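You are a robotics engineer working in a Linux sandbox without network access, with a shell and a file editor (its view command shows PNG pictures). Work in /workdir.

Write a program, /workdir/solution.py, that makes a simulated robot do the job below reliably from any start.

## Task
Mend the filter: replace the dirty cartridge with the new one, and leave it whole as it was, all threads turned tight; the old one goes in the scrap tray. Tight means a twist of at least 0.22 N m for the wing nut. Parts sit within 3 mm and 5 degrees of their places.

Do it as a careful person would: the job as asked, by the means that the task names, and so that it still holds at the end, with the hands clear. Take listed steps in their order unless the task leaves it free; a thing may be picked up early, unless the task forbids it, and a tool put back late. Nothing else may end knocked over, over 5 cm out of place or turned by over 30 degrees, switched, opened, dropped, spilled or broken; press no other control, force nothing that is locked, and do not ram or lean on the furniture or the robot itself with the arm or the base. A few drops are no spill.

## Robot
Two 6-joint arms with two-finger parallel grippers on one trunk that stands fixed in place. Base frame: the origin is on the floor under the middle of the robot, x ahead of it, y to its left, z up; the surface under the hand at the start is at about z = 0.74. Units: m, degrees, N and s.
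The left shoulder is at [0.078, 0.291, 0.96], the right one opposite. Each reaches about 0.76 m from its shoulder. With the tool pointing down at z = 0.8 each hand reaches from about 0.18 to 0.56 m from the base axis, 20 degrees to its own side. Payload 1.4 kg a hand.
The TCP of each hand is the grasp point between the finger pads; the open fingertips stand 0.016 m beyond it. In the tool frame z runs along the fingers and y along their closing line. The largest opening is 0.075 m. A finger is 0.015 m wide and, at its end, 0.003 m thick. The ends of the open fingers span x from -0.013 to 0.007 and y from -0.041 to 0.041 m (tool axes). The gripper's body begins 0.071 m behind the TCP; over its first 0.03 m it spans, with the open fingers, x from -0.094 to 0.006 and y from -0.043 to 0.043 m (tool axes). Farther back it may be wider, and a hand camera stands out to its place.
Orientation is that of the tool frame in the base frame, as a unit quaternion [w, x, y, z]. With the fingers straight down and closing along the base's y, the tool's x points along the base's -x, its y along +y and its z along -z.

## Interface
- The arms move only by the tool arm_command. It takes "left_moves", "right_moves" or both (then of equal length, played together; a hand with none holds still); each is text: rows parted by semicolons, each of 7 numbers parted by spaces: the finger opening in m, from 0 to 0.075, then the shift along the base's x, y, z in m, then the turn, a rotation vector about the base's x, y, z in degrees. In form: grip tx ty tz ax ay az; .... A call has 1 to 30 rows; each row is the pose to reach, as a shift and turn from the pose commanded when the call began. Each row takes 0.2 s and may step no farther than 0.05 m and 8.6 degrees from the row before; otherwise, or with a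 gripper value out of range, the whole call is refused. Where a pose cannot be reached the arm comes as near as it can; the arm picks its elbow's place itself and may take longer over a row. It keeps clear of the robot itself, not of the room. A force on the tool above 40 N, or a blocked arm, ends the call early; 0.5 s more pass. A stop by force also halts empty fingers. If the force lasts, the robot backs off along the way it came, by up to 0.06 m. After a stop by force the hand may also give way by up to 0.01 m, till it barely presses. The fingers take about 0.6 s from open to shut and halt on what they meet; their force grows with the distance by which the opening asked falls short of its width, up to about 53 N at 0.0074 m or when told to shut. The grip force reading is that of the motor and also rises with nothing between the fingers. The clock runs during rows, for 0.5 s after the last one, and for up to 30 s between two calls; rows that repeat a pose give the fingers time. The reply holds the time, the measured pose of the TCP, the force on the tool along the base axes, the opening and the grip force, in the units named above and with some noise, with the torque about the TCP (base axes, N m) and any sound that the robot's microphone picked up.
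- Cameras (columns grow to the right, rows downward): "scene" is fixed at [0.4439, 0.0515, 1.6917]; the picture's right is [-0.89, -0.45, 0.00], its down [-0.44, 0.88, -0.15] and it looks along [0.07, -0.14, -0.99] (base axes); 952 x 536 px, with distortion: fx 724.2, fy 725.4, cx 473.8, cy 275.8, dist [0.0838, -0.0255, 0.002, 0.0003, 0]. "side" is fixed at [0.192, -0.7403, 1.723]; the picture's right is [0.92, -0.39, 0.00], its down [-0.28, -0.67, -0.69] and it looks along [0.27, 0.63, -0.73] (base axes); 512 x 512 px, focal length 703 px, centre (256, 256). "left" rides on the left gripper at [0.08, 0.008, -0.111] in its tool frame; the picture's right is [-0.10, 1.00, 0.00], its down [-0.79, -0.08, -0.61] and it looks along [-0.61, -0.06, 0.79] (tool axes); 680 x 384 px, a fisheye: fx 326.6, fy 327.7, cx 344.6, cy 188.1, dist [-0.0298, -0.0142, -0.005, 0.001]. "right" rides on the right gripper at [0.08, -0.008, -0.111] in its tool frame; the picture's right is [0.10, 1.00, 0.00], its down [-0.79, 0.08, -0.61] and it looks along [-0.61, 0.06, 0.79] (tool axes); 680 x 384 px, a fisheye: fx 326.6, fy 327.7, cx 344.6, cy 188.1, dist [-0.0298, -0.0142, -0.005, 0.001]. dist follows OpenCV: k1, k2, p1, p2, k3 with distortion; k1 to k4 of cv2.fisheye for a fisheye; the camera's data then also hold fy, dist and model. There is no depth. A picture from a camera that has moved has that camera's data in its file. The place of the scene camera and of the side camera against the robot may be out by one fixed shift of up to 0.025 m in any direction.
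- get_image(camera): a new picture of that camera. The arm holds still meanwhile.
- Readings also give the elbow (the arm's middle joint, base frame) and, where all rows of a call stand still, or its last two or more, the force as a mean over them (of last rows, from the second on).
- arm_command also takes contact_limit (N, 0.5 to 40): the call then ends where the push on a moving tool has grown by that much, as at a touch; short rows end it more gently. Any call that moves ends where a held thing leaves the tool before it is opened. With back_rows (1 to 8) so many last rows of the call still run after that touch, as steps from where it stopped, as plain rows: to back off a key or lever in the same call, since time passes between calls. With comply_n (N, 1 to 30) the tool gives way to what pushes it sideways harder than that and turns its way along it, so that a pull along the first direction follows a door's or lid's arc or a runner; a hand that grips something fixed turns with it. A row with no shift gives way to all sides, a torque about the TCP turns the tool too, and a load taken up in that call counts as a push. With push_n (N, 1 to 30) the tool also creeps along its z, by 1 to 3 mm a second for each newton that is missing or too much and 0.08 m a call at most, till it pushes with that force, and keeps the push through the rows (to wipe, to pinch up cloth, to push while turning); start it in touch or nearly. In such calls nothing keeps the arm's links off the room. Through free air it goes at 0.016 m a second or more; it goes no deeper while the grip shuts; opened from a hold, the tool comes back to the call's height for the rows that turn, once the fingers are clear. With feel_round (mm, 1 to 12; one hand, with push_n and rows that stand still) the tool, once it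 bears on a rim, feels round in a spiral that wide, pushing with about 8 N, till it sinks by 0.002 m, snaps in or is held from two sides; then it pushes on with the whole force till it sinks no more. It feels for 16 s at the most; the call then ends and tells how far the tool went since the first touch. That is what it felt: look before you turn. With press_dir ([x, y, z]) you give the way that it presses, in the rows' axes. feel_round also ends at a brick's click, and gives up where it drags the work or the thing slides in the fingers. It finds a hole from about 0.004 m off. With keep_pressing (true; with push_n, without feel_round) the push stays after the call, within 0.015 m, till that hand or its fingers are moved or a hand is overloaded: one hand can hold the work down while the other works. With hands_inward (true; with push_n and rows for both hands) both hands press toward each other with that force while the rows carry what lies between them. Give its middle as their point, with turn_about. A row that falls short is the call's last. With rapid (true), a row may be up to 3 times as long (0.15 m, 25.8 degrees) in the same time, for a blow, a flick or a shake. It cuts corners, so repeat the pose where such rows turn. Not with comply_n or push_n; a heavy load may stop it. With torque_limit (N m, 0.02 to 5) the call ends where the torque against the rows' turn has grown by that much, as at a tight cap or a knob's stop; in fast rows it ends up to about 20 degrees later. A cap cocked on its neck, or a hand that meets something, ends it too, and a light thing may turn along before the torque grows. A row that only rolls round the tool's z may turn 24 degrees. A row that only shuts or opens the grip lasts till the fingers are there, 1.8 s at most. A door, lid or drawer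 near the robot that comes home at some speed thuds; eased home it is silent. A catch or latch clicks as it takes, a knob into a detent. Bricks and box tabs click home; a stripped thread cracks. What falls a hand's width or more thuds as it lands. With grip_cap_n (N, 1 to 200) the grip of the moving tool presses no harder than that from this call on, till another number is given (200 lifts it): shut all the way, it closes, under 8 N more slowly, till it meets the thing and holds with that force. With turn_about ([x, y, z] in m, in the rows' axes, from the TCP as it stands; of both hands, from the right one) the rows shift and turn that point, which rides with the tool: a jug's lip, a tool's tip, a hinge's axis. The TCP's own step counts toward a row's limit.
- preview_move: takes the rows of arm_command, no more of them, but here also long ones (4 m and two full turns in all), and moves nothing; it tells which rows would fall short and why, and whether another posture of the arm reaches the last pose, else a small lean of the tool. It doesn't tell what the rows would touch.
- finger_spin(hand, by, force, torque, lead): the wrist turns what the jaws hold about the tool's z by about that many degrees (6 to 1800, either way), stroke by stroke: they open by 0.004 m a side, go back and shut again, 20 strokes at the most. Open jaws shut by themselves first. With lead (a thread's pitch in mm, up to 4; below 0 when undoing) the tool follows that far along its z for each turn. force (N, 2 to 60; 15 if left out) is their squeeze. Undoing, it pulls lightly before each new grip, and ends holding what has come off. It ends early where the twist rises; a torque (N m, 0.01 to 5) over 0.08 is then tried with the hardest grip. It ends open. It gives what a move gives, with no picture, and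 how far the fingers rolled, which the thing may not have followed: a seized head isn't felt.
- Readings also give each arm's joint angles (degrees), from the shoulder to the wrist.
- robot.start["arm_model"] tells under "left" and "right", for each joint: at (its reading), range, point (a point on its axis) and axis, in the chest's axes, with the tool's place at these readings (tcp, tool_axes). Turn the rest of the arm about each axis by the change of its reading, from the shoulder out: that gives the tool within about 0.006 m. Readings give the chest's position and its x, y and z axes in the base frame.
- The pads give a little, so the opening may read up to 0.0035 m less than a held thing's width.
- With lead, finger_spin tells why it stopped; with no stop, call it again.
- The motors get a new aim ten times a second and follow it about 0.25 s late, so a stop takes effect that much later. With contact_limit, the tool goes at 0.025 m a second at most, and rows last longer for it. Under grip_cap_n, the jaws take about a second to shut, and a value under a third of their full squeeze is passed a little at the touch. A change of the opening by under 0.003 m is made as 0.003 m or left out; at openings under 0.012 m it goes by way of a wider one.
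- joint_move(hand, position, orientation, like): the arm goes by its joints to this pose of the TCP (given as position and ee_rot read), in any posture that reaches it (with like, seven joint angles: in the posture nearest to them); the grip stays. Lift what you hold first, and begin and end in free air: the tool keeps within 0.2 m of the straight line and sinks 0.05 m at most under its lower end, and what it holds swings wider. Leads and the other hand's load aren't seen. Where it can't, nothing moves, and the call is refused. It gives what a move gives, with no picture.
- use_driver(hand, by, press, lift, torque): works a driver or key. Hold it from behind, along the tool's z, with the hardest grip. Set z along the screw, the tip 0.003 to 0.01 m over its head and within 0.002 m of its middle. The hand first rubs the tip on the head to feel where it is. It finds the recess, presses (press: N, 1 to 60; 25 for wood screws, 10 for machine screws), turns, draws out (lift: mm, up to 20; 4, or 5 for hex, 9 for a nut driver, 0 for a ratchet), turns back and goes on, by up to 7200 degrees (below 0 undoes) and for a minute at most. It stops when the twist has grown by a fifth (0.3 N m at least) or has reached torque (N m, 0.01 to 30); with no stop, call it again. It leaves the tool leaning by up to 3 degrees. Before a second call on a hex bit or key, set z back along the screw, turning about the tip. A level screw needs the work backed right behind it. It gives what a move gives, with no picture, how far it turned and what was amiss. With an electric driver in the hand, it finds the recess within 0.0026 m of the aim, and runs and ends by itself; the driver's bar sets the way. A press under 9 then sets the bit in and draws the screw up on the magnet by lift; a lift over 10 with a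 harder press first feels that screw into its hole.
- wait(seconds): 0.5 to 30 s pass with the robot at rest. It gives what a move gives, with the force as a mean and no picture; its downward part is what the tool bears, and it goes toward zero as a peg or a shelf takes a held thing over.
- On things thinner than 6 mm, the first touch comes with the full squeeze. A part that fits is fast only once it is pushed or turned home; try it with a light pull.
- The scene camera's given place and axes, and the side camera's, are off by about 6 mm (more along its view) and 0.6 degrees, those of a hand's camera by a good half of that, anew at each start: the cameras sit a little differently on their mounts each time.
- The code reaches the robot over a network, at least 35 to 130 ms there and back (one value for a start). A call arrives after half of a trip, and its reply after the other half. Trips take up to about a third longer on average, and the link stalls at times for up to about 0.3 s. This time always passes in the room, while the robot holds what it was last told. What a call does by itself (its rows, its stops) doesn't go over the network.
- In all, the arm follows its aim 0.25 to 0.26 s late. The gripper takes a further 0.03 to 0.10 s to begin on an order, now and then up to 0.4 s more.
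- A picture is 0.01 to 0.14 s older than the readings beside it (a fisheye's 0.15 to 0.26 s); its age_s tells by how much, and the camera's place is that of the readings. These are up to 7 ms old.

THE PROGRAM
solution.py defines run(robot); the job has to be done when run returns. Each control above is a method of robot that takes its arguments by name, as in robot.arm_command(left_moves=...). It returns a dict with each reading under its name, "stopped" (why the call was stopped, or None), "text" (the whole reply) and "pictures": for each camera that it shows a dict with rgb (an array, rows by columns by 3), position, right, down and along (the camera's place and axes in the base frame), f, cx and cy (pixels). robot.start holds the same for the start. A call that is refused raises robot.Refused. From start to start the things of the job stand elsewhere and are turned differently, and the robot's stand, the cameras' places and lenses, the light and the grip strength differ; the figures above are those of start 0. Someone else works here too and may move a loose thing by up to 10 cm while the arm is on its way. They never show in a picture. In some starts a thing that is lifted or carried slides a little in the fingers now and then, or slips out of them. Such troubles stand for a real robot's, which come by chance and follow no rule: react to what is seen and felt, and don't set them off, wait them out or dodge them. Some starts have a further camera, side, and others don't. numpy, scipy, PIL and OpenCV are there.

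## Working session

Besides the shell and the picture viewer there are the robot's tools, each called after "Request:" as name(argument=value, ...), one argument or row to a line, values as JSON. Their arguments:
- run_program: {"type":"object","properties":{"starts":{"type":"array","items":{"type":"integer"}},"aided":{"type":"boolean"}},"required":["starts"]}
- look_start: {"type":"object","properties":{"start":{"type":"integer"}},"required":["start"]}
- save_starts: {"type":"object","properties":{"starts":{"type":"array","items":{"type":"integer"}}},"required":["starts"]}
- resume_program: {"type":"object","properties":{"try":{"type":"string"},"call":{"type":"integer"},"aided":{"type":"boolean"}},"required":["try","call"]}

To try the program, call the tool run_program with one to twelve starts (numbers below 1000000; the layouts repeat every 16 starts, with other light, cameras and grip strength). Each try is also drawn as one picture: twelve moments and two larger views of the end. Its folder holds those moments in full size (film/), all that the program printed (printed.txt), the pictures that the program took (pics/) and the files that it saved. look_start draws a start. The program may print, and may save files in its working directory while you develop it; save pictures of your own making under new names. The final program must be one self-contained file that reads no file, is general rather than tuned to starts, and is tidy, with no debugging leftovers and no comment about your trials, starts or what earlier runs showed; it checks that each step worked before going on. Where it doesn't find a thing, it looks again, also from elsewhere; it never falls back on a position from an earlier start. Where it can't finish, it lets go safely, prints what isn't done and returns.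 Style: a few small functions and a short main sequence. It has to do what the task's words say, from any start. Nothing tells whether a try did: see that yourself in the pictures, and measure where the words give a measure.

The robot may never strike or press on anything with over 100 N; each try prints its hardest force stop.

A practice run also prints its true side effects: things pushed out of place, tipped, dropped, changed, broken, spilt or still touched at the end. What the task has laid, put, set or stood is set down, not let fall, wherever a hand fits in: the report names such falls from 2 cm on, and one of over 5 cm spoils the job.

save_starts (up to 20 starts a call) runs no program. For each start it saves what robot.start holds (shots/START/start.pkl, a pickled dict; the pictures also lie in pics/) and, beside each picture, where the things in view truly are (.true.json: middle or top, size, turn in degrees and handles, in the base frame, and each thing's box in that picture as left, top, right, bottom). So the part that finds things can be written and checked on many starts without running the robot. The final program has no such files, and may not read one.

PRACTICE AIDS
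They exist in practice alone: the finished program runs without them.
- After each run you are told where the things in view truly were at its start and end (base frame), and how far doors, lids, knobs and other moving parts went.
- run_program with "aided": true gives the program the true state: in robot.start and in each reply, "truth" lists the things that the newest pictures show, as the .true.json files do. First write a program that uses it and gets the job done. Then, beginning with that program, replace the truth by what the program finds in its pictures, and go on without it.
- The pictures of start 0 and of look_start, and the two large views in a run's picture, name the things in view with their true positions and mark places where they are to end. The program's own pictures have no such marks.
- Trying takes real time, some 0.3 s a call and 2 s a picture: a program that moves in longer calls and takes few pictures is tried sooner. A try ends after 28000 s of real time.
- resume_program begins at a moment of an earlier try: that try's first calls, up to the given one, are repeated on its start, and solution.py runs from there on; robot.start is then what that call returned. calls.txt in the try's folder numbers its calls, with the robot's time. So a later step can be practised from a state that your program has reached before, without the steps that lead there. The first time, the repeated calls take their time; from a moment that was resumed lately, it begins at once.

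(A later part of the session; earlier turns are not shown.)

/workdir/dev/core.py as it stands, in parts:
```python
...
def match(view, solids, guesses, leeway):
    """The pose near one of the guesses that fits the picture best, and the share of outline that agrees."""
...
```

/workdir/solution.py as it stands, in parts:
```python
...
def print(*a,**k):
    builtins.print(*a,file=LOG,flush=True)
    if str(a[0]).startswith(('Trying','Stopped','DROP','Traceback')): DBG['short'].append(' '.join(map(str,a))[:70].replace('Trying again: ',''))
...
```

```bash
cd /workdir/runs; head -c 9000 022_start74/log.txt | cut -c1-200 | grep -v preview | head -48
```

```text
drops [('wing nut', 4), ('spring', 6), ('spring', 9)]
STEP 0 find the filter call 0 t 0
  [6] tray (array([  49., -231.,    4.]), 0) [50.0, -230.0, 16.0, -90.0, 0]
  site [495.8  56.1 740. ] 0.9 [('wing nut', [-115.0, 30.0]), ('spring', [-105.0, -45.0]), ('cover', [-190.0, -80.0]), ('new cartridge', [-7.0, 160.0]), ('dirty cartridge', [-100.0, -200.0])]
STEP 1 sight the right hand call 6 t 5
  calibrated [-0.1  0.4  0.6 -5.3 -1.1  2.7] [-21.9  -2.9   7.7] [ 0.2  0.1 -1.3] [ 4.3 -0.1  3.2] [-0.  -0.1 -0.3] 0.52
STEP 2 sight the left hand call 21 t 21
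  calibrated [ 0.2 -0.2  0.2 -4.   0.6  0.1] [-22.2   6.4   5.2] [-0.1 -0.1  0.8] [-1.1  1.1 -2.6] [-0.4  0.2  0.1] 0.54
STEP 3 find the new cartridge call 37 t 46
  [40] spot new cartridge [ 20.2 245.1   0.2] yaw -2 tilt 0.1 share [0.6, 0.55, 0.42, 0.29] marks 0.56 true [21.0, 244.0, 22.0, -125.0, 0] err [-0.8  1.1  0.2] 
STEP 4 take off the wing nut call 40 t 51
  [44] spot wing nut [  0.6  -0.1 110.4] yaw 1 tilt 0.4 share [0.31, 0.31, 0.19, 0.15] marks 0.36 true [0.0, -0.0, 121.0, -90.0, 0] err [ 0.5 -0.1 -0.6] 
  [47] nut wing nut [  0.   0. 110.] yaw 0 tilt 0.0 share [0.32] marks 0.24 true [0.0, -0.0, 121.0, -90.0, 0] err [ 0.  0. -1.] 
     stroke 1 lead 6 False  open 16.9 F[-1.2  1.1 -0.1] Tz -0.10
  [53] nut wing nut [  0.    0.  110.5] yaw 53 tilt 0.0 share [0.32] marks 0.26 true [0.0, -0.0, 121.0, -37.0, 0] err [ 0.   0.  -0.5] 
     stroke 1 lead 6 False  open 16.6 F[-4.8  3.  -0.2] Tz -0.06
  [61] nut wing nut [  0.    0.  110.6] yaw 108 tilt 0.0 share [0.5] marks 0.24 true [0.0, -0.0, 121.0, 17.0, 0] err [ 0.   0.  -0.4] 
  [73] nut wing nut [  0.    0.  110.6] yaw 38 tilt 0.0 share [0.3] marks 0.30 true [0.0, -0.0, 122.0, 129.0, 0] err [ 0.   0.  -1.4] 
     stroke 1 lead 0 False missed open 60.5 F[ 2.2 -0.3  0. ] Tz 0.07
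  [84] nut wing nut [  0.    0.  111.4] yaw 132 tilt 0.0 share [0.42] marks 0.25 true [0.0, -0.0, 122.0, -139.0, 0] err [ 0.   0.  -0.6] 
  [97] nut wing nut [  0.    0.  111.7] yaw 131 tilt 0.0 share [0.44] marks 0.27 true [0.0, -0.0, 123.0, 40.0, 0] err [ 0.   0.  -1.3] 
  [110] nut wing nut [  0.    0.  112.5] yaw 130 tilt 0.0 share [0.41] marks 0.26 true [0.0, -0.0, 123.0, -142.0, 0] err [ 0.   0.  -0.5] 
  [123] nut wing nut [  0.   0. 113.] yaw 130 tilt 0.0 share [0.44] marks 0.26 true [0.0, -0.0, 124.0, 39.0, 0] err [ 0.  0. -1.] 
  [137] nut wing nut [  0.    0.  113.8] yaw 130 tilt 0.0 share [0.46] marks 0.26 true [0.0, -0.0, 125.0, -142.0, 0] err [ 0.   0.  -1.2] 
  [151] nut wing nut [  0.    0.  114.4] yaw 131 tilt 0.0 share [0.49] marks 0.26 true [0.0, -0.0, 125.0, 40.0, 0] err [ 0.   0.  -0.6] 
  [164] nut wing nut [  0.    0.  115.1] yaw 129 tilt 0.0 share [0.48] marks 0.27 true [0.0, -0.0, 126.0, -142.0, 0] err [ 0.   0.  -0.9] 
  [177] nut wing nut [  0.    0.  115.8] yaw 131 tilt 0.0 share [0.5] marks 0.26 true [0.0, -0.0, 126.0, 40.0, 0] err [ 0.   0.  -0.2] 
  [190] nut wing nut [  0.    0.  116.4] yaw 131 tilt 0.0 share [0.52] marks 0.26 true [0.0, -0.0, 127.0, -141.0, 0] err [ 0.   0.  -0.6] 
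  [204] nut wing nut [  0.   0. 117.] yaw 131 tilt 0.0 share [0.53] marks 0.26 true [0.0, -0.0, 128.0, 40.0, 0] err [ 0.  0. -1.] 
  [217] nut wing nut [  0.    0.  117.7] yaw 131 tilt 0.0 share [0.52] marks 0.26 true [0.0, -0.0, 128.0, -141.0, 0] err [ 0.   0.  -0.3] 
  [225] hold wing nut [  1.3  -0.5 120.2] yaw 42 tilt 0.6 share [0.58, 0.58] marks 0.27 true [0.0, 1.0, 132.0, -50.0, 1] err [ 1.3 -1.6 -1.8] moved [-2.   2.7 -0.4 -1.1 -0.4 -0.7] open 38.9 F[ 1.  -0.
     # 232 arm_command ['stopped in row 12 (left hand): the held thing left the tool; the commanded pose is now the measured one']
     stroke 1 lead 0 False stopped in row 12 (left hand): the held thing left the tool; open 0.0 F[ 8.6 -5.9  4. ] Tz 0.01
  [235] nut wing nut [  0.    0.  117.7] yaw 39 tilt 0.0 share [0.37] marks 0.28 true [0.0, -0.0, 129.0, -52.0, 0] err [ 0.   0.  -1.3] 
     # 241 arm_command ['stopped in row 13 (left hand): the held thing left the tool; the commanded pose is now the measured one']
     stroke 1 lead 0 False stopped in row 13 (left hand): the held thing left the tool; open 0.0 F[-3.9  2.9  0.8] Tz -0.04
  [248] nut wing nut [  0.    0.  117.9] yaw 42 tilt 0.0 share [0.41] marks 0.25 true [0.0, -0.0, 129.0, -48.0, 0] err [ 0.   0.  -1.1] 
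     # 254 arm_command ['stopped in row 9 (left hand): the held thing left the tool; the commanded pose is now the measured one']
     stroke 1 lead 0 False stopped in row 9 (left hand): the held thing left the tool;  open 0.0 F[-0.7  0.5 -0.5] Tz 0.02
  [261] nut wing nut [  0.    0.  118.5] yaw 38 tilt 0.0 share [0.4] marks 0.21 true [0.0, -0.0, 128.0, -53.0, 0] err [0.  0.  0.5] 
  [268] nut wing nut [  0.    0.  117.7] yaw 38 tilt 0.0 share [0.42] marks 0.24 true [0.0, -0.0, 129.0, -52.0, 0] err [ 0.   0.  -1.3] 
     stroke 1 lead 0 False missed open 59.8 F[-1.3 -1.7  0.8] Tz -0.03
     # 273 arm_command ['stopped in row 13 (left hand): the held thing left the tool; the commanded pose is now the measured one']
     stroke 1 lead 0 False stopped in row 13 (left hand): the held thing left the tool; open 0.0 F[-0.7  0.9 -0.3] Tz -0.01
  [279] nut wing nut [  0.    0.  117.8] yaw 42 tilt 0.0 share [0.37] marks 0.25 true [0.0, -0.0, 129.0, -50.0, 0] err [ 0.   0.  -1.2] 
     # 284 arm_command ['stopped in row 12 (left hand): the held thing left the tool; the commanded pose is now the measured one']
     stroke 1 lead 0 False stopped in row 12 (left hand): the held thing left the tool; open 0.0 F[ 1.4 -0.9  0.7] Tz 0.00
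  [287] nut wing nut [  0.    0.  117.8] yaw 40 tilt 0.0 share [0.39] marks 0.26 true [0.0, -0.0, 129.0, -51.0, 0] err [ 0.   0.  -1.2] 
```

```bash
cd /workdir/runs; awk '/^STEP 4/,0' 022_start74/log.txt | cut -c1-170 | grep -v preview | sed -n 40,62p; python3 - <<'E'
import glob,re,collections
rows=[]
for f in sorted(glob.glob('01[89]_start*/log.txt')+glob.glob('02*_start*/log.txt')):
    t=open(f).read()
    if 'STEP 4' not in t or '021_start64' in f: continue
    L=t.split('STEP 4')[1].split('STEP 5')[0].split('\n'); prev=None; seq=[]
    for l in L:
        m=re.match(r'\s+\[(\d+)\] (nut|hold) wing nut \[(.*?)\] .*true \[(.*?)\]',l)
        if not m: continue
        z=float(m[3].split()[2]); tz=float(m[4].split(',')[2])-10; yaw=float(m[4].split(',')[3])
        if m[2]=='hold' and prev:
            F=re.search(r'F\[(.*?)\]',l)[1].split()[2]
            seq.append(f"{prev[1]:.0f}/{prev[0]:.1f}:+{tz-prev[1]:.0f}/{z-prev[0]:.1f},y{yaw:.0f},F{float(F):.0f}")
        prev=(z,tz) if m[2]=='nut' else None
    rows.append((f[:11],seq))
for r in rows[::2]: print(r[0],*r[1])
E
```

```text
     stroke 1 lead 0 False stopped in row 13 (left hand): the held thing left the tool; open 0.0 F[ 2.8 -1.5 -0.3] Tz 0.02
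  [297] nut wing nut [  0.    0.  117.8] yaw 10 tilt 0.0 share [0.42] marks 0.27 true [0.0, -0.0, 128.0, -83.0, 0] err [ 0.   0.  -0.2] 
     # 304 arm_command ['heard: thud']
  [306] nut wing nut [  0.    0.  117.8] yaw 107 tilt 0.0 share [0.04] marks 0.27 true [37.0, -44.0, 17.0, 69.0, 77] err [-37.   44.  110.8] 
Trying again: the wing nut is not to be seen on the stud.
  [308] spot wing nut None share [0.05, 0.05] marks 0.28 true [37.0, -44.0, 17.0, 69.0, 77] UNSURE
  [310] spot wing nut [ 39.9 -44.6  24.4] yaw 146 tilt 174.7 share [0.4, 0.23, 0.21, 0.04] marks 0.25 true [37.0, -44.0, 17.0, 69.0, 77] err [ 3.5  0.1 -2.6] 
Trying again: the left hand has no room for the wing nut.
  [313] spot wing nut None share [0.03, 0.0] marks 0.42 true [37.0, -44.0, 17.0, 69.0, 77] UNSURE
  [316] spot wing nut [ 42.3 -44.5  27.2] yaw 139 tilt 175.3 share [0.32, 0.3, 0.28, 0.23] marks 0.49 true [37.0, -44.0, 17.0, 69.0, 77] err [ 6.1 -0.3  0.2] 
Trying again: the left hand has no room for the wing nut.
  [319] spot wing nut None share [0.04, 0.0] marks 0.42 true [37.0, -44.0, 17.0, 69.0, 77] UNSURE
  [322] spot wing nut None share [0.08, 0.0] marks 0.56 true [37.0, -44.0, 17.0, 69.0, 77] UNSURE
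  [325] spot wing nut [ 45.6 -40.   15.9] yaw -92 tilt 107.8 share [0.32, 0.27, 0.23, 0.21] marks 0.25 true [37.0, -44.0, 17.0, 69.0, 77] err [ 7.  -5.4 -4.2] 
Trying again: the left hand has no room for the wing nut.
  [328] spot wing nut None share [0.03, 0.0] marks 0.42 true [37.0, -44.0, 17.0, 69.0, 77] UNSURE
  [331] spot wing nut None share [0.08, 0.0] marks 0.55 true [37.0, -44.0, 17.0, 69.0, 77] UNSURE
  [334] spot wing nut [ 45.9 -40.   16.4] yaw -84 tilt 116.9 share [0.41] marks 0.26 true [37.0, -44.0, 17.0, 69.0, 77] err [ 8.  -4.8 -5.2] 
Trying again: the left hand has no room for the wing nut.
  [337] spot wing nut None share [0.03, 0.0] marks 0.43 true [37.0, -44.0, 17.0, 69.0, 77] UNSURE
  [340] spot wing nut None share [0.06, 0.0] marks 0.57 true [37.0, -44.0, 17.0, 69.0, 77] UNSURE
  [343] spot wing nut [ 46.7 -40.2  16.4] yaw -82 tilt 122.3 share [0.38, 0.26, 0.26, 0.19] marks 0.27 true [37.0, -44.0, 17.0, 69.0, 77] err [ 8.9 -4.6 -5.9] 
Trying again: the left hand has no room for the wing nut.
018_start28 118/117.2:+0/-0.5,y128,F-3 118/117.7:+8/6.7,y-52,F-1
018_start30 118/117.2:+0/-0.2,y129,F-2 118/117.8:+9/7.9,y-50,F-0
018_start32 118/117.4:+0/-0.7,y127,F-6 118/117.9:+7/5.5,y-52,F-0
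018_start34 118/117.2:+0/-0.8,y129,F-2 118/117.8:+7/4.8,y-51,F-3
018_start36 118/117.1:+0/-0.3,y128,F-1 118/117.7:+5/3.8,y-51,F2
018_start38 118/117.2:+0/-0.1,y130,F-2 118/117.8:+7/6.4,y-50,F-1
019_start40 118/117.3:+0/-0.6,y128,F-4 118/117.7:+3/1.9,y-50,F0 119/118.1:+6/4.7,y131,F-0
019_start42 118/117.3:+0/-0.6,y129,F-1 118/117.8:+6/4.8,y-50,F-0
019_start44 118/117.2:+0/0.0,y129,F-2 118/117.7:+4/2.9,y-51,F-2 119/118.1:+6/5.8,y129,F-1
019_start46 118/117.4:+0/-0.2,y129,F0 118/117.8:+5/4.0,y-50,F-2
019_start48 118/117.2:+0/0.1,y127,F-3 118/117.6:+6/5.4,y-53,F-2
019_start50 118/117.2:+0/0.0,y129,F-1 118/117.6:+6/5.6,y-51,F1
020_start52 118/117.3:+0/-0.1,y128,F-1 118/117.8:+6/5.7,y-52,F0
020_start54 118/117.3:+0/-0.4,y130,F-0 118/117.8:+7/6.2,y-49,F-1
020_start56 118/117.3:+0/-0.2,y128,F-2 118/117.8:+4/3.3,y-52,F-1
020_start58 118/117.3:+0/-0.9,y129,F0 118/117.7:+5/3.8,y-50,F1
020_start60 118/117.2:+0/-0.1,y128,F-2 118/117.7:+8/7.1,y-51,F-0
020_start62 118/117.2:+0/-1.1,y129,F-3 118/117.6:+7/5.2,y-51,F-0
021_start43 118/117.6:+6/5.1,y-51,F0
021_start56 118/117.2:+0/0.2,y129,F-1 118/117.8:+7/6.5,y-51,F-2
021_start58 118/117.5:+0/-0.8,y129,F-5 118/118.3:+5/3.1,y-51,F-0
021_start62 118/117.2:+0/-0.8,y128,F-0 118/117.9:+8/6.4,y-51,F0
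021_start65 118/117.2:+0/-0.8,y128,F-2 118/117.6:+7/4.9,y-52,F-1
021_start67 118/117.2:+0/0.1,y133,F-2 118/117.8:+9/7.6,y-47,F-1
022_start68 118/117.4:+0/-0.5,y128,F-2 118/117.8:+7/5.7,y-52,F-2
022_start70 118/117.1:+0/0.1,y130,F-4 118/117.8:+4/3.3,y-50,F-2
022_start72 118/117.3:+0/-0.4,y128,F-1 118/117.8:+7/5.9,y-51,F-0
022_start74 118/117.7:+4/2.5,y-50,F-1
022_start76 118/117.2:+0/-0.3,y128,F-2 118/117.8:+6/4.5,y-52,F1
```

```bash
cd /workdir/dev; ls; wc -l core.py job.py; cat mk.sh; cat /tmp/sum.sh; cat core.py
```

```text
__pycache__
base.py
bundle.py
calib.py
cam.py
core.py
core_v1.py
core_v2.py
core_v3.py
core_v4.py
core_v5.py
core_v6.py
dbg.py
dbg_v1.py
dbg_v2.py
dbg_v4.py
e2.py
ed.py
exp.py
exp_small.py
fing.py
job.py
job_v1.py
job_v2.py
job_v4.py
job_v5.py
job_v6.py
joff.py
kin.py
mk.sh
mont.py
off.py
poses.pkl
shape.pkl
track.py
  518 core.py
  726 job.py
 1244 total
#!/bin/bash
cd /workdir/dev; cat core.py job.py dbg.py ${1:-exp.py} > ../solution.py; python3 -m py_compile ../solution.py
#!/bin/bash
for d in /workdir/runs/$1_start*; do echo "== $(basename $d) $(grep ^END $d/log.txt)"; grep -E "^(DROP|Trying|Stopped|Traceback)|REFUSED|out of reach|force" $d/log.txt | cut -c1-${2:-110} | uniq -c | sed 's/Trying again: //; s/; the commanded pose.*//; s/^ *//' | head -${3:-14}; done
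import contextlib
import itertools

import cv2
import numpy as np
from scipy import ndimage
from scipy.spatial import ConvexHull, KDTree
from scipy.spatial.transform import Rotation

inv = np.linalg.inv
MM = 0.001
TABLE_Z = 0.74
OPEN = 0.075
CELL = 0.002
UP = np.array([0, 0, 1])


class Trouble(Exception):
    """A step did not work."""


# ---------------------------------------------------------------- poses

def pose(position=(0, 0, 0), turn=(0, 0, 0)):
    """4x4 pose from a position and a rotation vector (radians) or matrix."""
    m = np.eye(4)
    turn = np.array(turn, float)
    m[:3, :3] = cv2.Rodrigues(turn)[0] if turn.ndim == 1 else turn
    m[:3, 3] = position
    return m


def nudge(x):
    return pose(x[:3], x[3:6])


def turn_of(m):
    return Rotation.from_matrix(m[:3, :3]).as_rotvec()


def gap(a, b):
    """Shift and turn that take pose a to pose b."""
    return np.r_[b[:3, 3] - a[:3, 3], turn_of(b @ inv(a))]


def shifted(m, d):
    """Pose m moved by a shift and turned about its own origin."""
    return pose(m[:3, 3] + d[:3], pose(turn=d[3:])[:3, :3] @ m[:3, :3])


def apply(m, points):
    return np.asarray(points) @ m[:3, :3].T + m[:3, 3]


def upright(position, yaw=0.0):
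    return pose(position, (0, 0, np.radians(yaw)))


def raised(m, distance, up=UP):
    return pose(distance * up) @ m


def tipped(height, angle):
    """A turn by this angle about the y axis at this height."""
    return pose((0, 0, height), (0, np.radians(angle), 0)) @ pose((0, 0, -height))


def grasp(height, pitch, depth=0.003):
    """Tool pose, leaning by pitch, that holds an upright axis at this height, so far beyond the TCP."""
    return pose((0, 0, height), (0, np.radians(180 - pitch), 0)) @ pose((0.0035 - depth / 6, 0, -depth))


def yaw_of(m):
    """Yaw of a part or a tool, by its y axis."""
    return np.degrees(np.arctan2(-m[0, 1], m[1, 1]))


# ---------------------------------------------------------------- shapes
# A shape is a list of convex solids: (corners, colour, sign). The sign is 1 where the colour
# lies inside the outline, -1 where it lies outside, and 0 where no edge may be seen.

def lathe(profile, centre=(0, 0), n=40):
    """Corners of a round body from (radius, height) pairs in mm."""
    a = np.arange(n) * 2 * np.pi / n
    return MM * np.vstack([np.c_[centre[0] + r * np.cos(a), centre[1] + r * np.sin(a), np.full(n, z)]
                           for r, z in profile])


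def prism(corners, z0, z1):
    """Corners of a prism that is symmetric in x and y, from one quadrant in mm."""
    return MM * np.array([[a * x, b * y, z] for x, y in corners
                          for a in (-1, 1) for b in (-1, 1) for z in (z0, z1)])


def placed(m, solids):
    return [(apply(m, corners), colour, sign) for corners, colour, sign in solids]


def both_ends(height, marks):
    return marks + placed(tipped(MM * height / 2, 180), marks)


def in_sight(corners, sign):
    """False for a flat mark, given in the camera's frame, that faces away, or that is blank and seen aslant."""
    normal = np.cross(corners[1] - corners[0], corners[2] - corners[1])
    depth = corners @ normal / np.linalg.norm(normal)
    return np.ptp(depth) > 1e-6 or depth[0] < -(0.15 if sign else 0.6) * np.linalg.norm(corners[0])


def gripper(opening):
    """Points on the fingers, the body and the camera, and along the camera's line of sight."""
    blades = [(x, s * (opening / 2 + np.interp(z, [-0.071, -0.012, 0.017], [0.012, 0.008, 0.003])), z)
              for s in (-1, 1) for z in np.linspace(0.017, -0.071, 11) for x in np.linspace(z - 0.021, 0.007, 5)]
    body = [(x, y, -0.071) for x in np.linspace(-0.094, 0.006, 5) for y in np.linspace(-0.043, 0.043, 5)]
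    camera = [(0.1 * k, y * k, -0.1 * k) for k in (0.4, 0.6, 0.8, 1) for y in (-0.03, 0, 0.03)]
    return np.array(blades + body + camera)


def fingers(opening):
    tip = MM * np.array([[6.4, 0, 16.8], [-4.2, 0, 16.8], [6.4, 2.8, 16.8], [-4.2, 2.8, 16.8],
                         [-13.1, 0, 8], [6.9, 0.6, -12], [-29.2, 0.6, -12], [6.9, 7.5, -12]])
    return [((tip + [0, opening / 2, 0]) * [1, s, 1], "grey", -1) for s in (-1, 1)]


BASE = ([(prism([(50.3, 84.1)], 0, 6.2), "blue", 1),
         (prism([(41.1, 21.9), (18.7, 57.6), (12.5, 61.8)], 6.2, 21.7), "blue", -1)]
        + [(lathe([(8.3, 6.2), (8.3, 7.4), (6.1, 11.6)], (a * 39, b * 72), 16), "blue", -1)
           for a in (-1, 1) for b in (-1, 1)]
        + [(lathe([(4.5, 28.3), (4.5, 33.7)], (0, b * 50.2), 16), "red", 1) for b in (-1, 1)])
COVER = [(lathe([(32.1, 0), (32.1, 54), (30.1, 63.2), (26.7, 67.2)]), "red", 1),
         (lathe([(12.6, 67.2), (12.6, 80.8)]), "red", 1)]
BORE = [(lathe([(12.3, 44.2)]), "grey", -1)]
CARTRIDGE = ([(lathe([(22.5, 4), (22.5, 40)]), "yellow", 1)]
             + both_ends(44, BORE + [(lathe([(23.5, 40.2)]), "yellow", -1)]))
DIRTY = [(lathe([(23.3, 0), (23.3, 44)]), "dark", 1)] + both_ends(44, BORE)
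SPRING = ([(lathe([(11.6, 0), (11.8, 17.8)]), "steel", 1), (lathe([(4.3, 17.6)]), "steel", 1),
           (lathe([(8, 17.8)]), "steel", 0), (lathe([(8.7, 0.5)])[::-1], "steel", 1)]
          + both_ends(17.8, [(lathe([(11.8, 17.8)]), "steel", 1)]))
WING = [(8, 2.8), (16.6, 5.7), (19.8, 16.1), (18, 19.4), (12.2, 20), (7.8, 12.1)]
NUT = ([(lathe([(9.1, 0), (7.2, 12.1)], n=24), "yellow", 1), (lathe([(4.3, 12.1)], n=24), "grey", -1)]
       + [(MM * np.array([[x, s * y, z] for y, z in WING for x in (-1.8, 1.8)]), "yellow", 1) for s in (-1, 1)])


# ---------------------------------------------------------------- pictures

def blur(image, sigma):
    return cv2.GaussianBlur(image, (0, 0), sigma)


class View:
    """One picture with its lens, its pose and its colour channels."""
    LEAST = {"blue": 0.08, "red": 0.11, "yellow": 0.11, "orange": 0.27, "dark": 0.1}

    def __init__(self, picture):
        axes = np.array([picture["right"], picture["down"], picture["along"]]).T
        self.pose = pose(picture["position"], Rotation.from_matrix(axes).as_matrix())
        self.focal = np.array([picture["f"], picture.get("fy", picture["f"])])
        self.centre = np.array([picture["cx"], picture["cy"]])
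        self.fisheye = picture.get("model") == "fisheye"
        self.dist = np.array(picture.get("dist", np.zeros(5)), float)
        rgb = picture["rgb"].astype(np.float32)
        total = rgb.sum(2) + 1
        plain = (total > 150) & (rgb.max(2) < 245) & (np.ptp(rgb, axis=2) < 0.09 * total)
        if plain.sum() > 1000:
            rgb *= 110 / np.median(total[plain]) / np.median(rgb[plain] / total[plain, None], axis=0)
        self.rgb, self.total = rgb, blur(rgb.sum(2), 1) + 15
        r, g, b = np.moveaxis(rgb, -1, 0)
        warm, sunny = np.maximum(r - g, 0), np.maximum(g - b, 0)
        self.channel = {"blue": np.maximum(b - r, 0), "red": np.maximum(warm - sunny, 0),
                        "yellow": np.maximum(sunny - 0.5 * warm, 0), "orange": np.minimum(warm, 3 * sunny),
                        "dark": np.maximum(95 - rgb.max(2), 0), "grey": rgb.mean(2), "steel": rgb}
        self.mask = {colour: blur(self.channel[colour], 0.8) > least * self.total
                     for colour, least in {**self.LEAST, "dark": 0.3}.items()}
        contrast = np.sqrt(blur(np.sum((blur(rgb, 0.8) - blur(rgb, 2)) ** 2, 2), 2))
        coloured = np.any([self.mask[colour] for colour in ("blue", "red", "yellow", "orange")], axis=0)
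        self.mask["busy"] = contrast > 0.016 * blur(self.total, 4)
        self.mask["steel"] = self.mask["busy"] & (blur(coloured.astype(np.float32), 4) < 0.06)

    def lens(self, points):
        """Pixels of points given in the camera's frame."""
        x, y, z = np.moveaxis(points, -1, 0)
        k = self.dist
        if self.fisheye:
            r = np.hypot(x, y) + 1e-12
            t = np.arctan2(r, z)
            gain = t * np.polyval([k[3], k[2], k[1], k[0], 1], t * t) / r
            u, v = x * gain, y * gain
        else:
            x, y = x / z, y / z
            r2 = np.minimum(x * x + y * y, 1.5)
            gain = np.polyval([k[4], k[1], k[0], 1], r2)
            u = x * gain + 2 * k[2] * x * y + k[3] * (r2 + 2 * x * x)
            v = y * gain + k[2] * (r2 + 2 * y * y) + 2 * k[3] * x * y
        return np.stack([u, v], -1) * self.focal + self.centre

    def outline(self, corners):
        """Points along a convex body's outline: blend of corners, pixel, outward normal."""
        middle = corners.mean(0) / np.linalg.norm(corners.mean(0))
        across = np.cross(middle, [0, 1, 0])
        flat = np.c_[corners @ across, corners @ np.cross(middle, across)]
        first = ConvexHull(flat / np.maximum(corners @ middle, 1e-3)[:, None]).vertices
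        second = np.roll(first, -1)
        length = np.linalg.norm(self.lens(corners[first]) - self.lens(corners[second]), axis=1) + 1e-9
        start = np.r_[0, np.cumsum(length)]
        along = np.linspace(0, start[-1], int(np.clip(start[-1] / 2, 4, 600)) + 2)[1:-1]
        i = np.searchsorted(start, along) - 1
        first, second, t = first[i], second[i], ((along - start[i]) / length[i])[:, None]

        def blend(c, ahead=0.0):
            return self.lens(c[first] * (1 - t - ahead) + c[second] * (t + ahead))

        pixels = blend(corners)
        normal = (blend(corners, 0.01) - pixels)[:, ::-1] * [1, -1]
        normal /= np.linalg.norm(normal, axis=1)[:, None] + 1e-12
        return blend, pixels, normal * np.sign(np.sum(normal * (pixels - pixels.mean(0))))

    def edges(self, colour, sign, pixels, normal, reach):
        """Distance along each normal to the colour's edge, and whether there is one."""
        reach = min(reach, 1 + 2 * sign) if colour == "steel" else reach
        steps = np.arange(-reach - 3, reach + 3.01, 0.5)
        where = (pixels[:, None] + steps[None, :, None] * normal[:, None]).astype(np.float32)
        value, total = (cv2.remap(image, where[..., 0], where[..., 1], cv2.INTER_LINEAR, borderValue=np.nan)
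                        for image in (self.channel[colour], self.total))
        slope = np.nan_to_num(2 * ndimage.gaussian_filter1d(value, 2, axis=1, order=1))
        slope = np.linalg.norm(slope, axis=2) if colour == "steel" else -sign * slope
        row, k = np.arange(len(slope)), slope[:, 6:-6].argmax(1) + 6
        a, b, c = slope[row, k - 1], slope[row, k], slope[row, k + 1]
        found = (b > 2) & (b >= a) & (b >= c) & np.isfinite(total).all(1)
        if colour in self.LEAST:
            inner, outer = ((value / total)[row, k + s * sign] for s in (-6, 6))
            found &= (inner > self.LEAST[colour]) & (outer < 0.45 * inner)
        return steps[k] + 0.25 * (a - c) / np.minimum(a - 2 * b + c, -1e-6), found

    def offset(self, solids, reach):
        """Shift in pixels that best lays the solids (camera frame) over their colours."""
        label = np.zeros(self.total.shape, np.uint8)
        colours = sorted({colour for _, colour, _ in solids})
        for corners, colour, sign in solids:
            area = np.round(self.outline(corners)[1]).astype(np.int32)
            cv2.fillPoly(label, [area], (colours.index(colour) + 1) * (sign > 0))
        score = sum(cv2.matchTemplate(np.pad(self.mask[colour] * np.float32(2) - 1, reach),
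                                      (label == i + 1).astype(np.float32), cv2.TM_CCORR)
                    for i, colour in enumerate(colours))
        return np.array(np.unravel_index(score.argmax(), score.shape))[::-1] - reach

    def from_above(self, colour, height, centre, half):
        """A colour's mask laid on a level plane, and the place of each of its cells."""
        ticks = np.arange(-half, half, CELL)
        x, y = np.meshgrid(centre[0] + ticks, centre[1] + ticks)
        points = np.dstack([x, y, np.full_like(x, height)])
        u, v = np.moveaxis(self.lens(apply(inv(self.pose), points)).astype(np.float32), -1, 0)
        return cv2.remap(self.mask[colour].astype(np.float32), u, v, cv2.INTER_LINEAR) > 0.5, points

    def patches(self, colour, height, centre, half):
        """Centre, long side, short side and yaw of the short side of each patch of a colour."""
        plan, points = self.from_above(colour, height, centre, half)
        label, count = ndimage.label(ndimage.binary_closing(plan, iterations=2))
        for i in range(1, count + 1):
            middle, (a, b), angle = cv2.minAreaRect(points[label == i][:, :2].astype(np.float32))
            yield np.array(middle), max(a, b), min(a, b), (angle + (90 if a > b else 0) + 90) % 180 - 90


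def fit(view, model, cov, reaches, offset=(0, 0)):
    """Parameters, near zero within cov, that lay the outlines of model(x) on the picture's edges.

    Returns them with their covariance and the share of the outline that found its edge.
    """
    x, prior = np.zeros(len(cov)), inv(cov)
    for reach in reaches:
        varied = [model(x + 1e-5 * e) for e in np.eye(len(x))]
        slopes, misses, points, blank = [], [], 0, 1
        for i, (corners, colour, sign) in enumerate(model(x)):
            if not in_sight(corners, sign):
                continue
            blend, pixels, normal = view.outline(corners)
            miss, found = view.edges(colour, sign, pixels + offset, normal, reach)
            if sign == 0:
                blank *= 1 - found.mean() / 2
                continue
            slope = np.array([np.sum((blend(v[i][0]) - pixels) * normal, 1) for v in varied]).T / 1e-5
            points += len(found)
            slopes.append(slope[found])
            misses.append((miss + normal @ offset)[found])
        slope, miss = np.vstack(slopes), np.concatenate(misses)
        weight = np.ones(len(miss))
        for _ in range(8):
            info = prior + slope.T @ (slope * weight[:, None]) / 2
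            step = np.linalg.solve(info, slope.T @ (weight * miss) / 2 - prior @ x)
            weight = 1 / (1 + ((miss - slope @ step) / max(1, reach / 2)) ** 2) ** 2
        x, offset = x + step, (0, 0)
    return x, inv(info), blank * weight.sum() / points


def match(view, solids, guesses, leeway):
    """The pose near one of the guesses that fits the picture best, and the share of outline that agrees."""
    def promise(guess):
        miss, found = np.hstack([view.edges(colour, sign, *view.outline(corners)[1:], 5)
                                 for corners, colour, sign in placed(inv(view.pose) @ guess, solids)
                                 if sign and in_sight(corners, sign)])
        return np.mean(found / (1 + (miss / 3) ** 2))

    def attempt(guess):
        seen = inv(view.pose) @ guess
        x, _, share = fit(view, lambda x: placed(seen @ nudge(x), solids), leeway(guess), (8, 4, 2, 2))
        return guess @ nudge(x), share

    return max(map(attempt, sorted(guesses, key=promise)[-6:]), key=lambda result: result[1])


def spread(*pairs):
    """Diagonal covariance from (standard deviation, count) pairs."""
    return np.diag(np.concatenate([np.full(n, s * s) for s, n in pairs]))


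# ---------------------------------------------------------------- hands

class Hand:
    """An arm that learns, from its camera, where it truly is in the filter's frame.

    Its error has 18 numbers: joint offsets, the filter's place and the camera's seat.
    """

    def __init__(self, robot, side):
        self.robot, self.side, self.other = robot, side, None
        self.grip, self.span = OPEN, OPEN
        model, chest = robot.start["arm_model"][side], np.array(robot.start["chest position"])
        self.used = [i for i, (low, high) in enumerate(model["range"]) if high > low]
        self.zero, self.range = (np.radians(model[key])[self.used] for key in ("at", "range"))
        self.points, self.axes = np.array(model["point"])[self.used] + chest, np.array(model["axis"])[self.used]
        self.axes /= np.linalg.norm(self.axes, axis=1)[:, None]
        self.tool = pose(chest + model["tcp"], Rotation.from_matrix(np.array(model["tool_axes"]).T).as_matrix())
        self.note(robot.start)
        self.aim = self.joints
        self.seat = inv(self.chain(self.joints)[0]) @ View(robot.start["pictures"][side]).pose
        self.site = pose((0, 0, TABLE_Z))
        self.forget()

    def forget(self):
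        self.error = np.zeros(18)
        self.cov = spread((0.012, 3), (0.06, 1), (0.025, 2), (0.03, 3), (0.006, 2), (0.05, 1), (0.002, 3), (0.006, 3))

    def chain(self, joints):
        """Tool pose in the base frame at these joint angles, and its Jacobian."""
        m, points, axes = np.eye(4), [], []
        for point, axis, angle in zip(self.points, self.axes, joints - self.zero):
            points.append(apply(m, point))
            axes.append(m[:3, :3] @ axis)
            m = m @ pose(point, axis * angle) @ pose(-point)
        m = m @ self.tool
        return m, np.vstack([np.cross(axes, m[:3, 3] - points).T, np.transpose(axes)])

    def solve(self, target, joints, offsets=0, margin=-6):
        """Joint angles, this many degrees within their ranges, for a tool pose in the base frame, and their miss.

        Where a joint runs out, the place is kept and the orientation gives way.
        """
        low, high = self.range[:, 0] + np.radians(margin), self.range[:, 1] - np.radians(margin)
        scale = np.array([1, 1, 1, 0.02, 0.02, 0.02])
        for _ in range(40):
            m, jacobian = self.chain(joints + offsets)
            miss, jacobian = gap(m, target), jacobian * scale[:, None]
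            free = np.ones(6)
            for _ in range(2):
                step = np.linalg.solve((jacobian * free).T @ (jacobian * free) + 1e-6 * np.eye(6),
                                       (jacobian * free).T @ (miss * scale))
                free[(joints <= low) & (step < 0) | (joints >= high) & (step > 0)] = 0
            joints = np.clip(joints + step / max(1, np.abs(step).max() / 0.3), low, high)
            if np.abs(step).max() < 1e-4:
                break
        return joints, miss

    def note(self, reply):
        self.reply = reply
        w, *v = self.reading("ee_rot")
        self.joints = self.solve(pose(self.reading("position"), Rotation.from_quat([*v, w]).as_matrix()),
                                 np.radians(self.reading("joint angles"))[self.used])[0]

    def reading(self, name):
        return np.array(self.reply[f"{self.side}_{name}"])

    def frame(self, error):
        """The base frame, seen from the filter's."""
        return nudge(error[6:12]) @ inv(self.site)

    def where(self, error=None):
        error = self.error if error is None else error
        return self.frame(error) @ self.chain(self.joints + error[:6])[0]

    def camera(self, error):
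        return self.where(error) @ self.seat @ nudge(error[12:])

    def heading(self, position):
        """Yaw, in the filter's frame, from the shoulder to a place."""
        d = np.array(position[:2]) - apply(self.frame(self.error), self.points[0])[:2]
        return np.degrees(np.arctan2(d[1], d[0]))

    def seat_camera(self, view):
        """Find how far the camera sits from its nominal seat, by the fingertips in its picture."""
        across, along = np.linspace(-0.009, 0.009, 7), np.linspace(-0.018, 0.018, 7)
        tools = [view.pose @ inv(self.seat @ pose(d)) for d in itertools.product(across, across, along)]
        tool, _ = match(view, fingers(self.reading("opening")), tools, lambda _: spread((0.003, 6)))
        self.error[12:15] = (inv(tool @ self.seat) @ view.pose)[:3, 3]

    def look(self, landmarks=BASE, first=False):
        """Take a picture, and learn from the landmarks and fingertips in it."""
        view = View(self.robot.get_image(camera=self.side)["pictures"][self.side])
        self.joints = self.solve(view.pose @ inv(self.seat), self.joints)[0]
        tips = fingers(self.reading("opening")) if self.grip and not first else []
        if first:
            self.seat_camera(view)

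        def model(x):
            error = self.error + x
            return placed(inv(self.camera(error)), landmarks) + placed(inv(self.seat @ nudge(error[12:])), tips)

        cov = self.cov + spread((0.0012, 6), (0.0004, 3), (0, 9))
        offset = view.offset(model(np.zeros(18)), 90) if first else (0, 0)
        x, cov, view.support = fit(view, model, cov, (14, 10, 6, 4, 2, 2), offset)
        self.error, self.cov = self.error + x, cov
        view.pose = self.camera(self.error)
        return view

    def joints_for(self, target, joints):
        """Joint angles for a tool pose. The elbow stays bent: a stretched arm misjudges the force."""
        joints, miss = self.solve(inv(self.frame(self.error)) @ target, joints, self.error[:6], [1, 1, 20, 1, 1, 1])
        if np.linalg.norm(miss[:3]) > 0.01:
            raise Trouble(f"the {self.side} hand does not reach {target[:3, 3].round(3)}")
        return joints

    def reaches(self, target):
        miss = self.solve(inv(self.frame(self.error)) @ target, self.zero, self.error[:6], [3, 3, 25, 6, 3, 3])[1]
        return np.abs(miss).max() < 0.001

    def rows(self, aims):
        """The argument of a move from the present aim through these joint aims."""
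        start = self.chain(self.aim)[0]
        steps = [gap(start, self.chain(aim)[0]) for aim in aims]
        rows = [(self.grip, *d[:3], *np.degrees(d[3:])) for d in steps]
        return {f"{self.side}_moves": ";".join(" ".join(f"{v:.5f}" for v in row) for row in rows)}

    def clears_body(self, stops):
        aims = [self.joints_for(stop, self.zero) for stop in stops]
        return "robot's body" not in self.robot.preview_move(**self.rows(aims))["text"]

    def between(self, first, last):
        """Joint aims that lead from the first to the last in steps that a row can take."""
        d = gap(self.chain(first)[0], self.chain(last)[0])
        if np.linalg.norm(d[:3]) < 0.048 and np.linalg.norm(d[3:]) < np.radians(8.4):
            return [last]
        return self.between(first, (first + last) / 2) + self.between((first + last) / 2, last)

    def send(self, path, **options):
        """Play a list of joint aims as rows; tells why they stopped early, if they did."""
        while path:
            path = [aim for pair in zip([self.aim] + path, path) for aim in self.between(*pair)]
            aims, path = path[:30], path[30:]
            self.note(self.robot.arm_command(**self.rows(aims), **options))
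            why = self.reply["stopped"] or ""
            cut = why or f"{self.side} hand out of reach" in self.reply["text"]
            self.aim = self.joints if cut else aims[-1]
            short = np.linalg.norm(gap(self.chain(aims[-1])[0], self.chain(self.joints)[0])[:3])
            if why or short > (0.012 if cut else 0.05):
                return why or f"the {self.side} hand fell short"
        return ""

    def move(self, target, angle=6.0, **options):
        start, joints = self.where(), self.joints
        d = gap(start, target)
        n = int(np.ceil(max(np.linalg.norm(d[:3]) / 0.025, np.degrees(np.linalg.norm(d[3:])) / angle, 1)))
        path = [joints := self.joints_for(shifted(start, d * k / n), joints) for k in range(1, n + 1)]
        return self.send(path + path[-1:], **options)

    def follow(self, stops):
        """Go through free air from stop to stop, and learn by how much the arm trails its aim."""
        for stop in stops:
            if np.linalg.norm(gap(self.where(), stop)) > 0.005:
                if why := self.move(stop):
                    raise Trouble(why)
                self.aim = self.aim + 0.4 * (self.joints - self.aim)
                if gap(self.where(), stop)[2] > 0.007:
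                    self.steer(stop)

    def steer(self, target):
        """A short move that also makes up for what friction and sag have left."""
        return self.send([self.aim + 0.8 * (self.joints_for(target, self.joints) - self.joints)] * 2)

    def settle(self, target, within=0.0015):
        self.move(target)
        for _ in range(3):
            if np.linalg.norm(gap(self.where(), target)[:3]) > within:
                self.steer(target)

    def lift(self, height):
        start = self.where()
        for dz in np.arange(0.008, height + 0.008, 0.008):
            if self.steer(raised(start, dz)):
                break

    def lower(self, target, guided=0.0, up=UP):
        """Sink to the target, unsteered over the last `guided` of the way, and tell how much of it is left.

        It ends early where something bears the hand.
        """
        def left():
            return gap(target, self.where())[:3] @ up

        self.move(raised(target, max(left() - 0.006, 0), up))
        stalled = 0
        while stalled < 0.006 and (way := left()) > 0.0007:
            step = min(np.clip(abs(way - guided) / 3, 0.002, 0.005), way + 0.0005)
            if self.steer(raised(target, way - step, up) if way > guided else raised(self.where(), -step, up)):
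                break
            stalled = stalled + step if way - left() < 0.2 * step else 0
        return left()

    def set_grip(self, opening, **options):
        self.grip = min(opening, OPEN)
        self.send([self.aim] * 2, **options)
```

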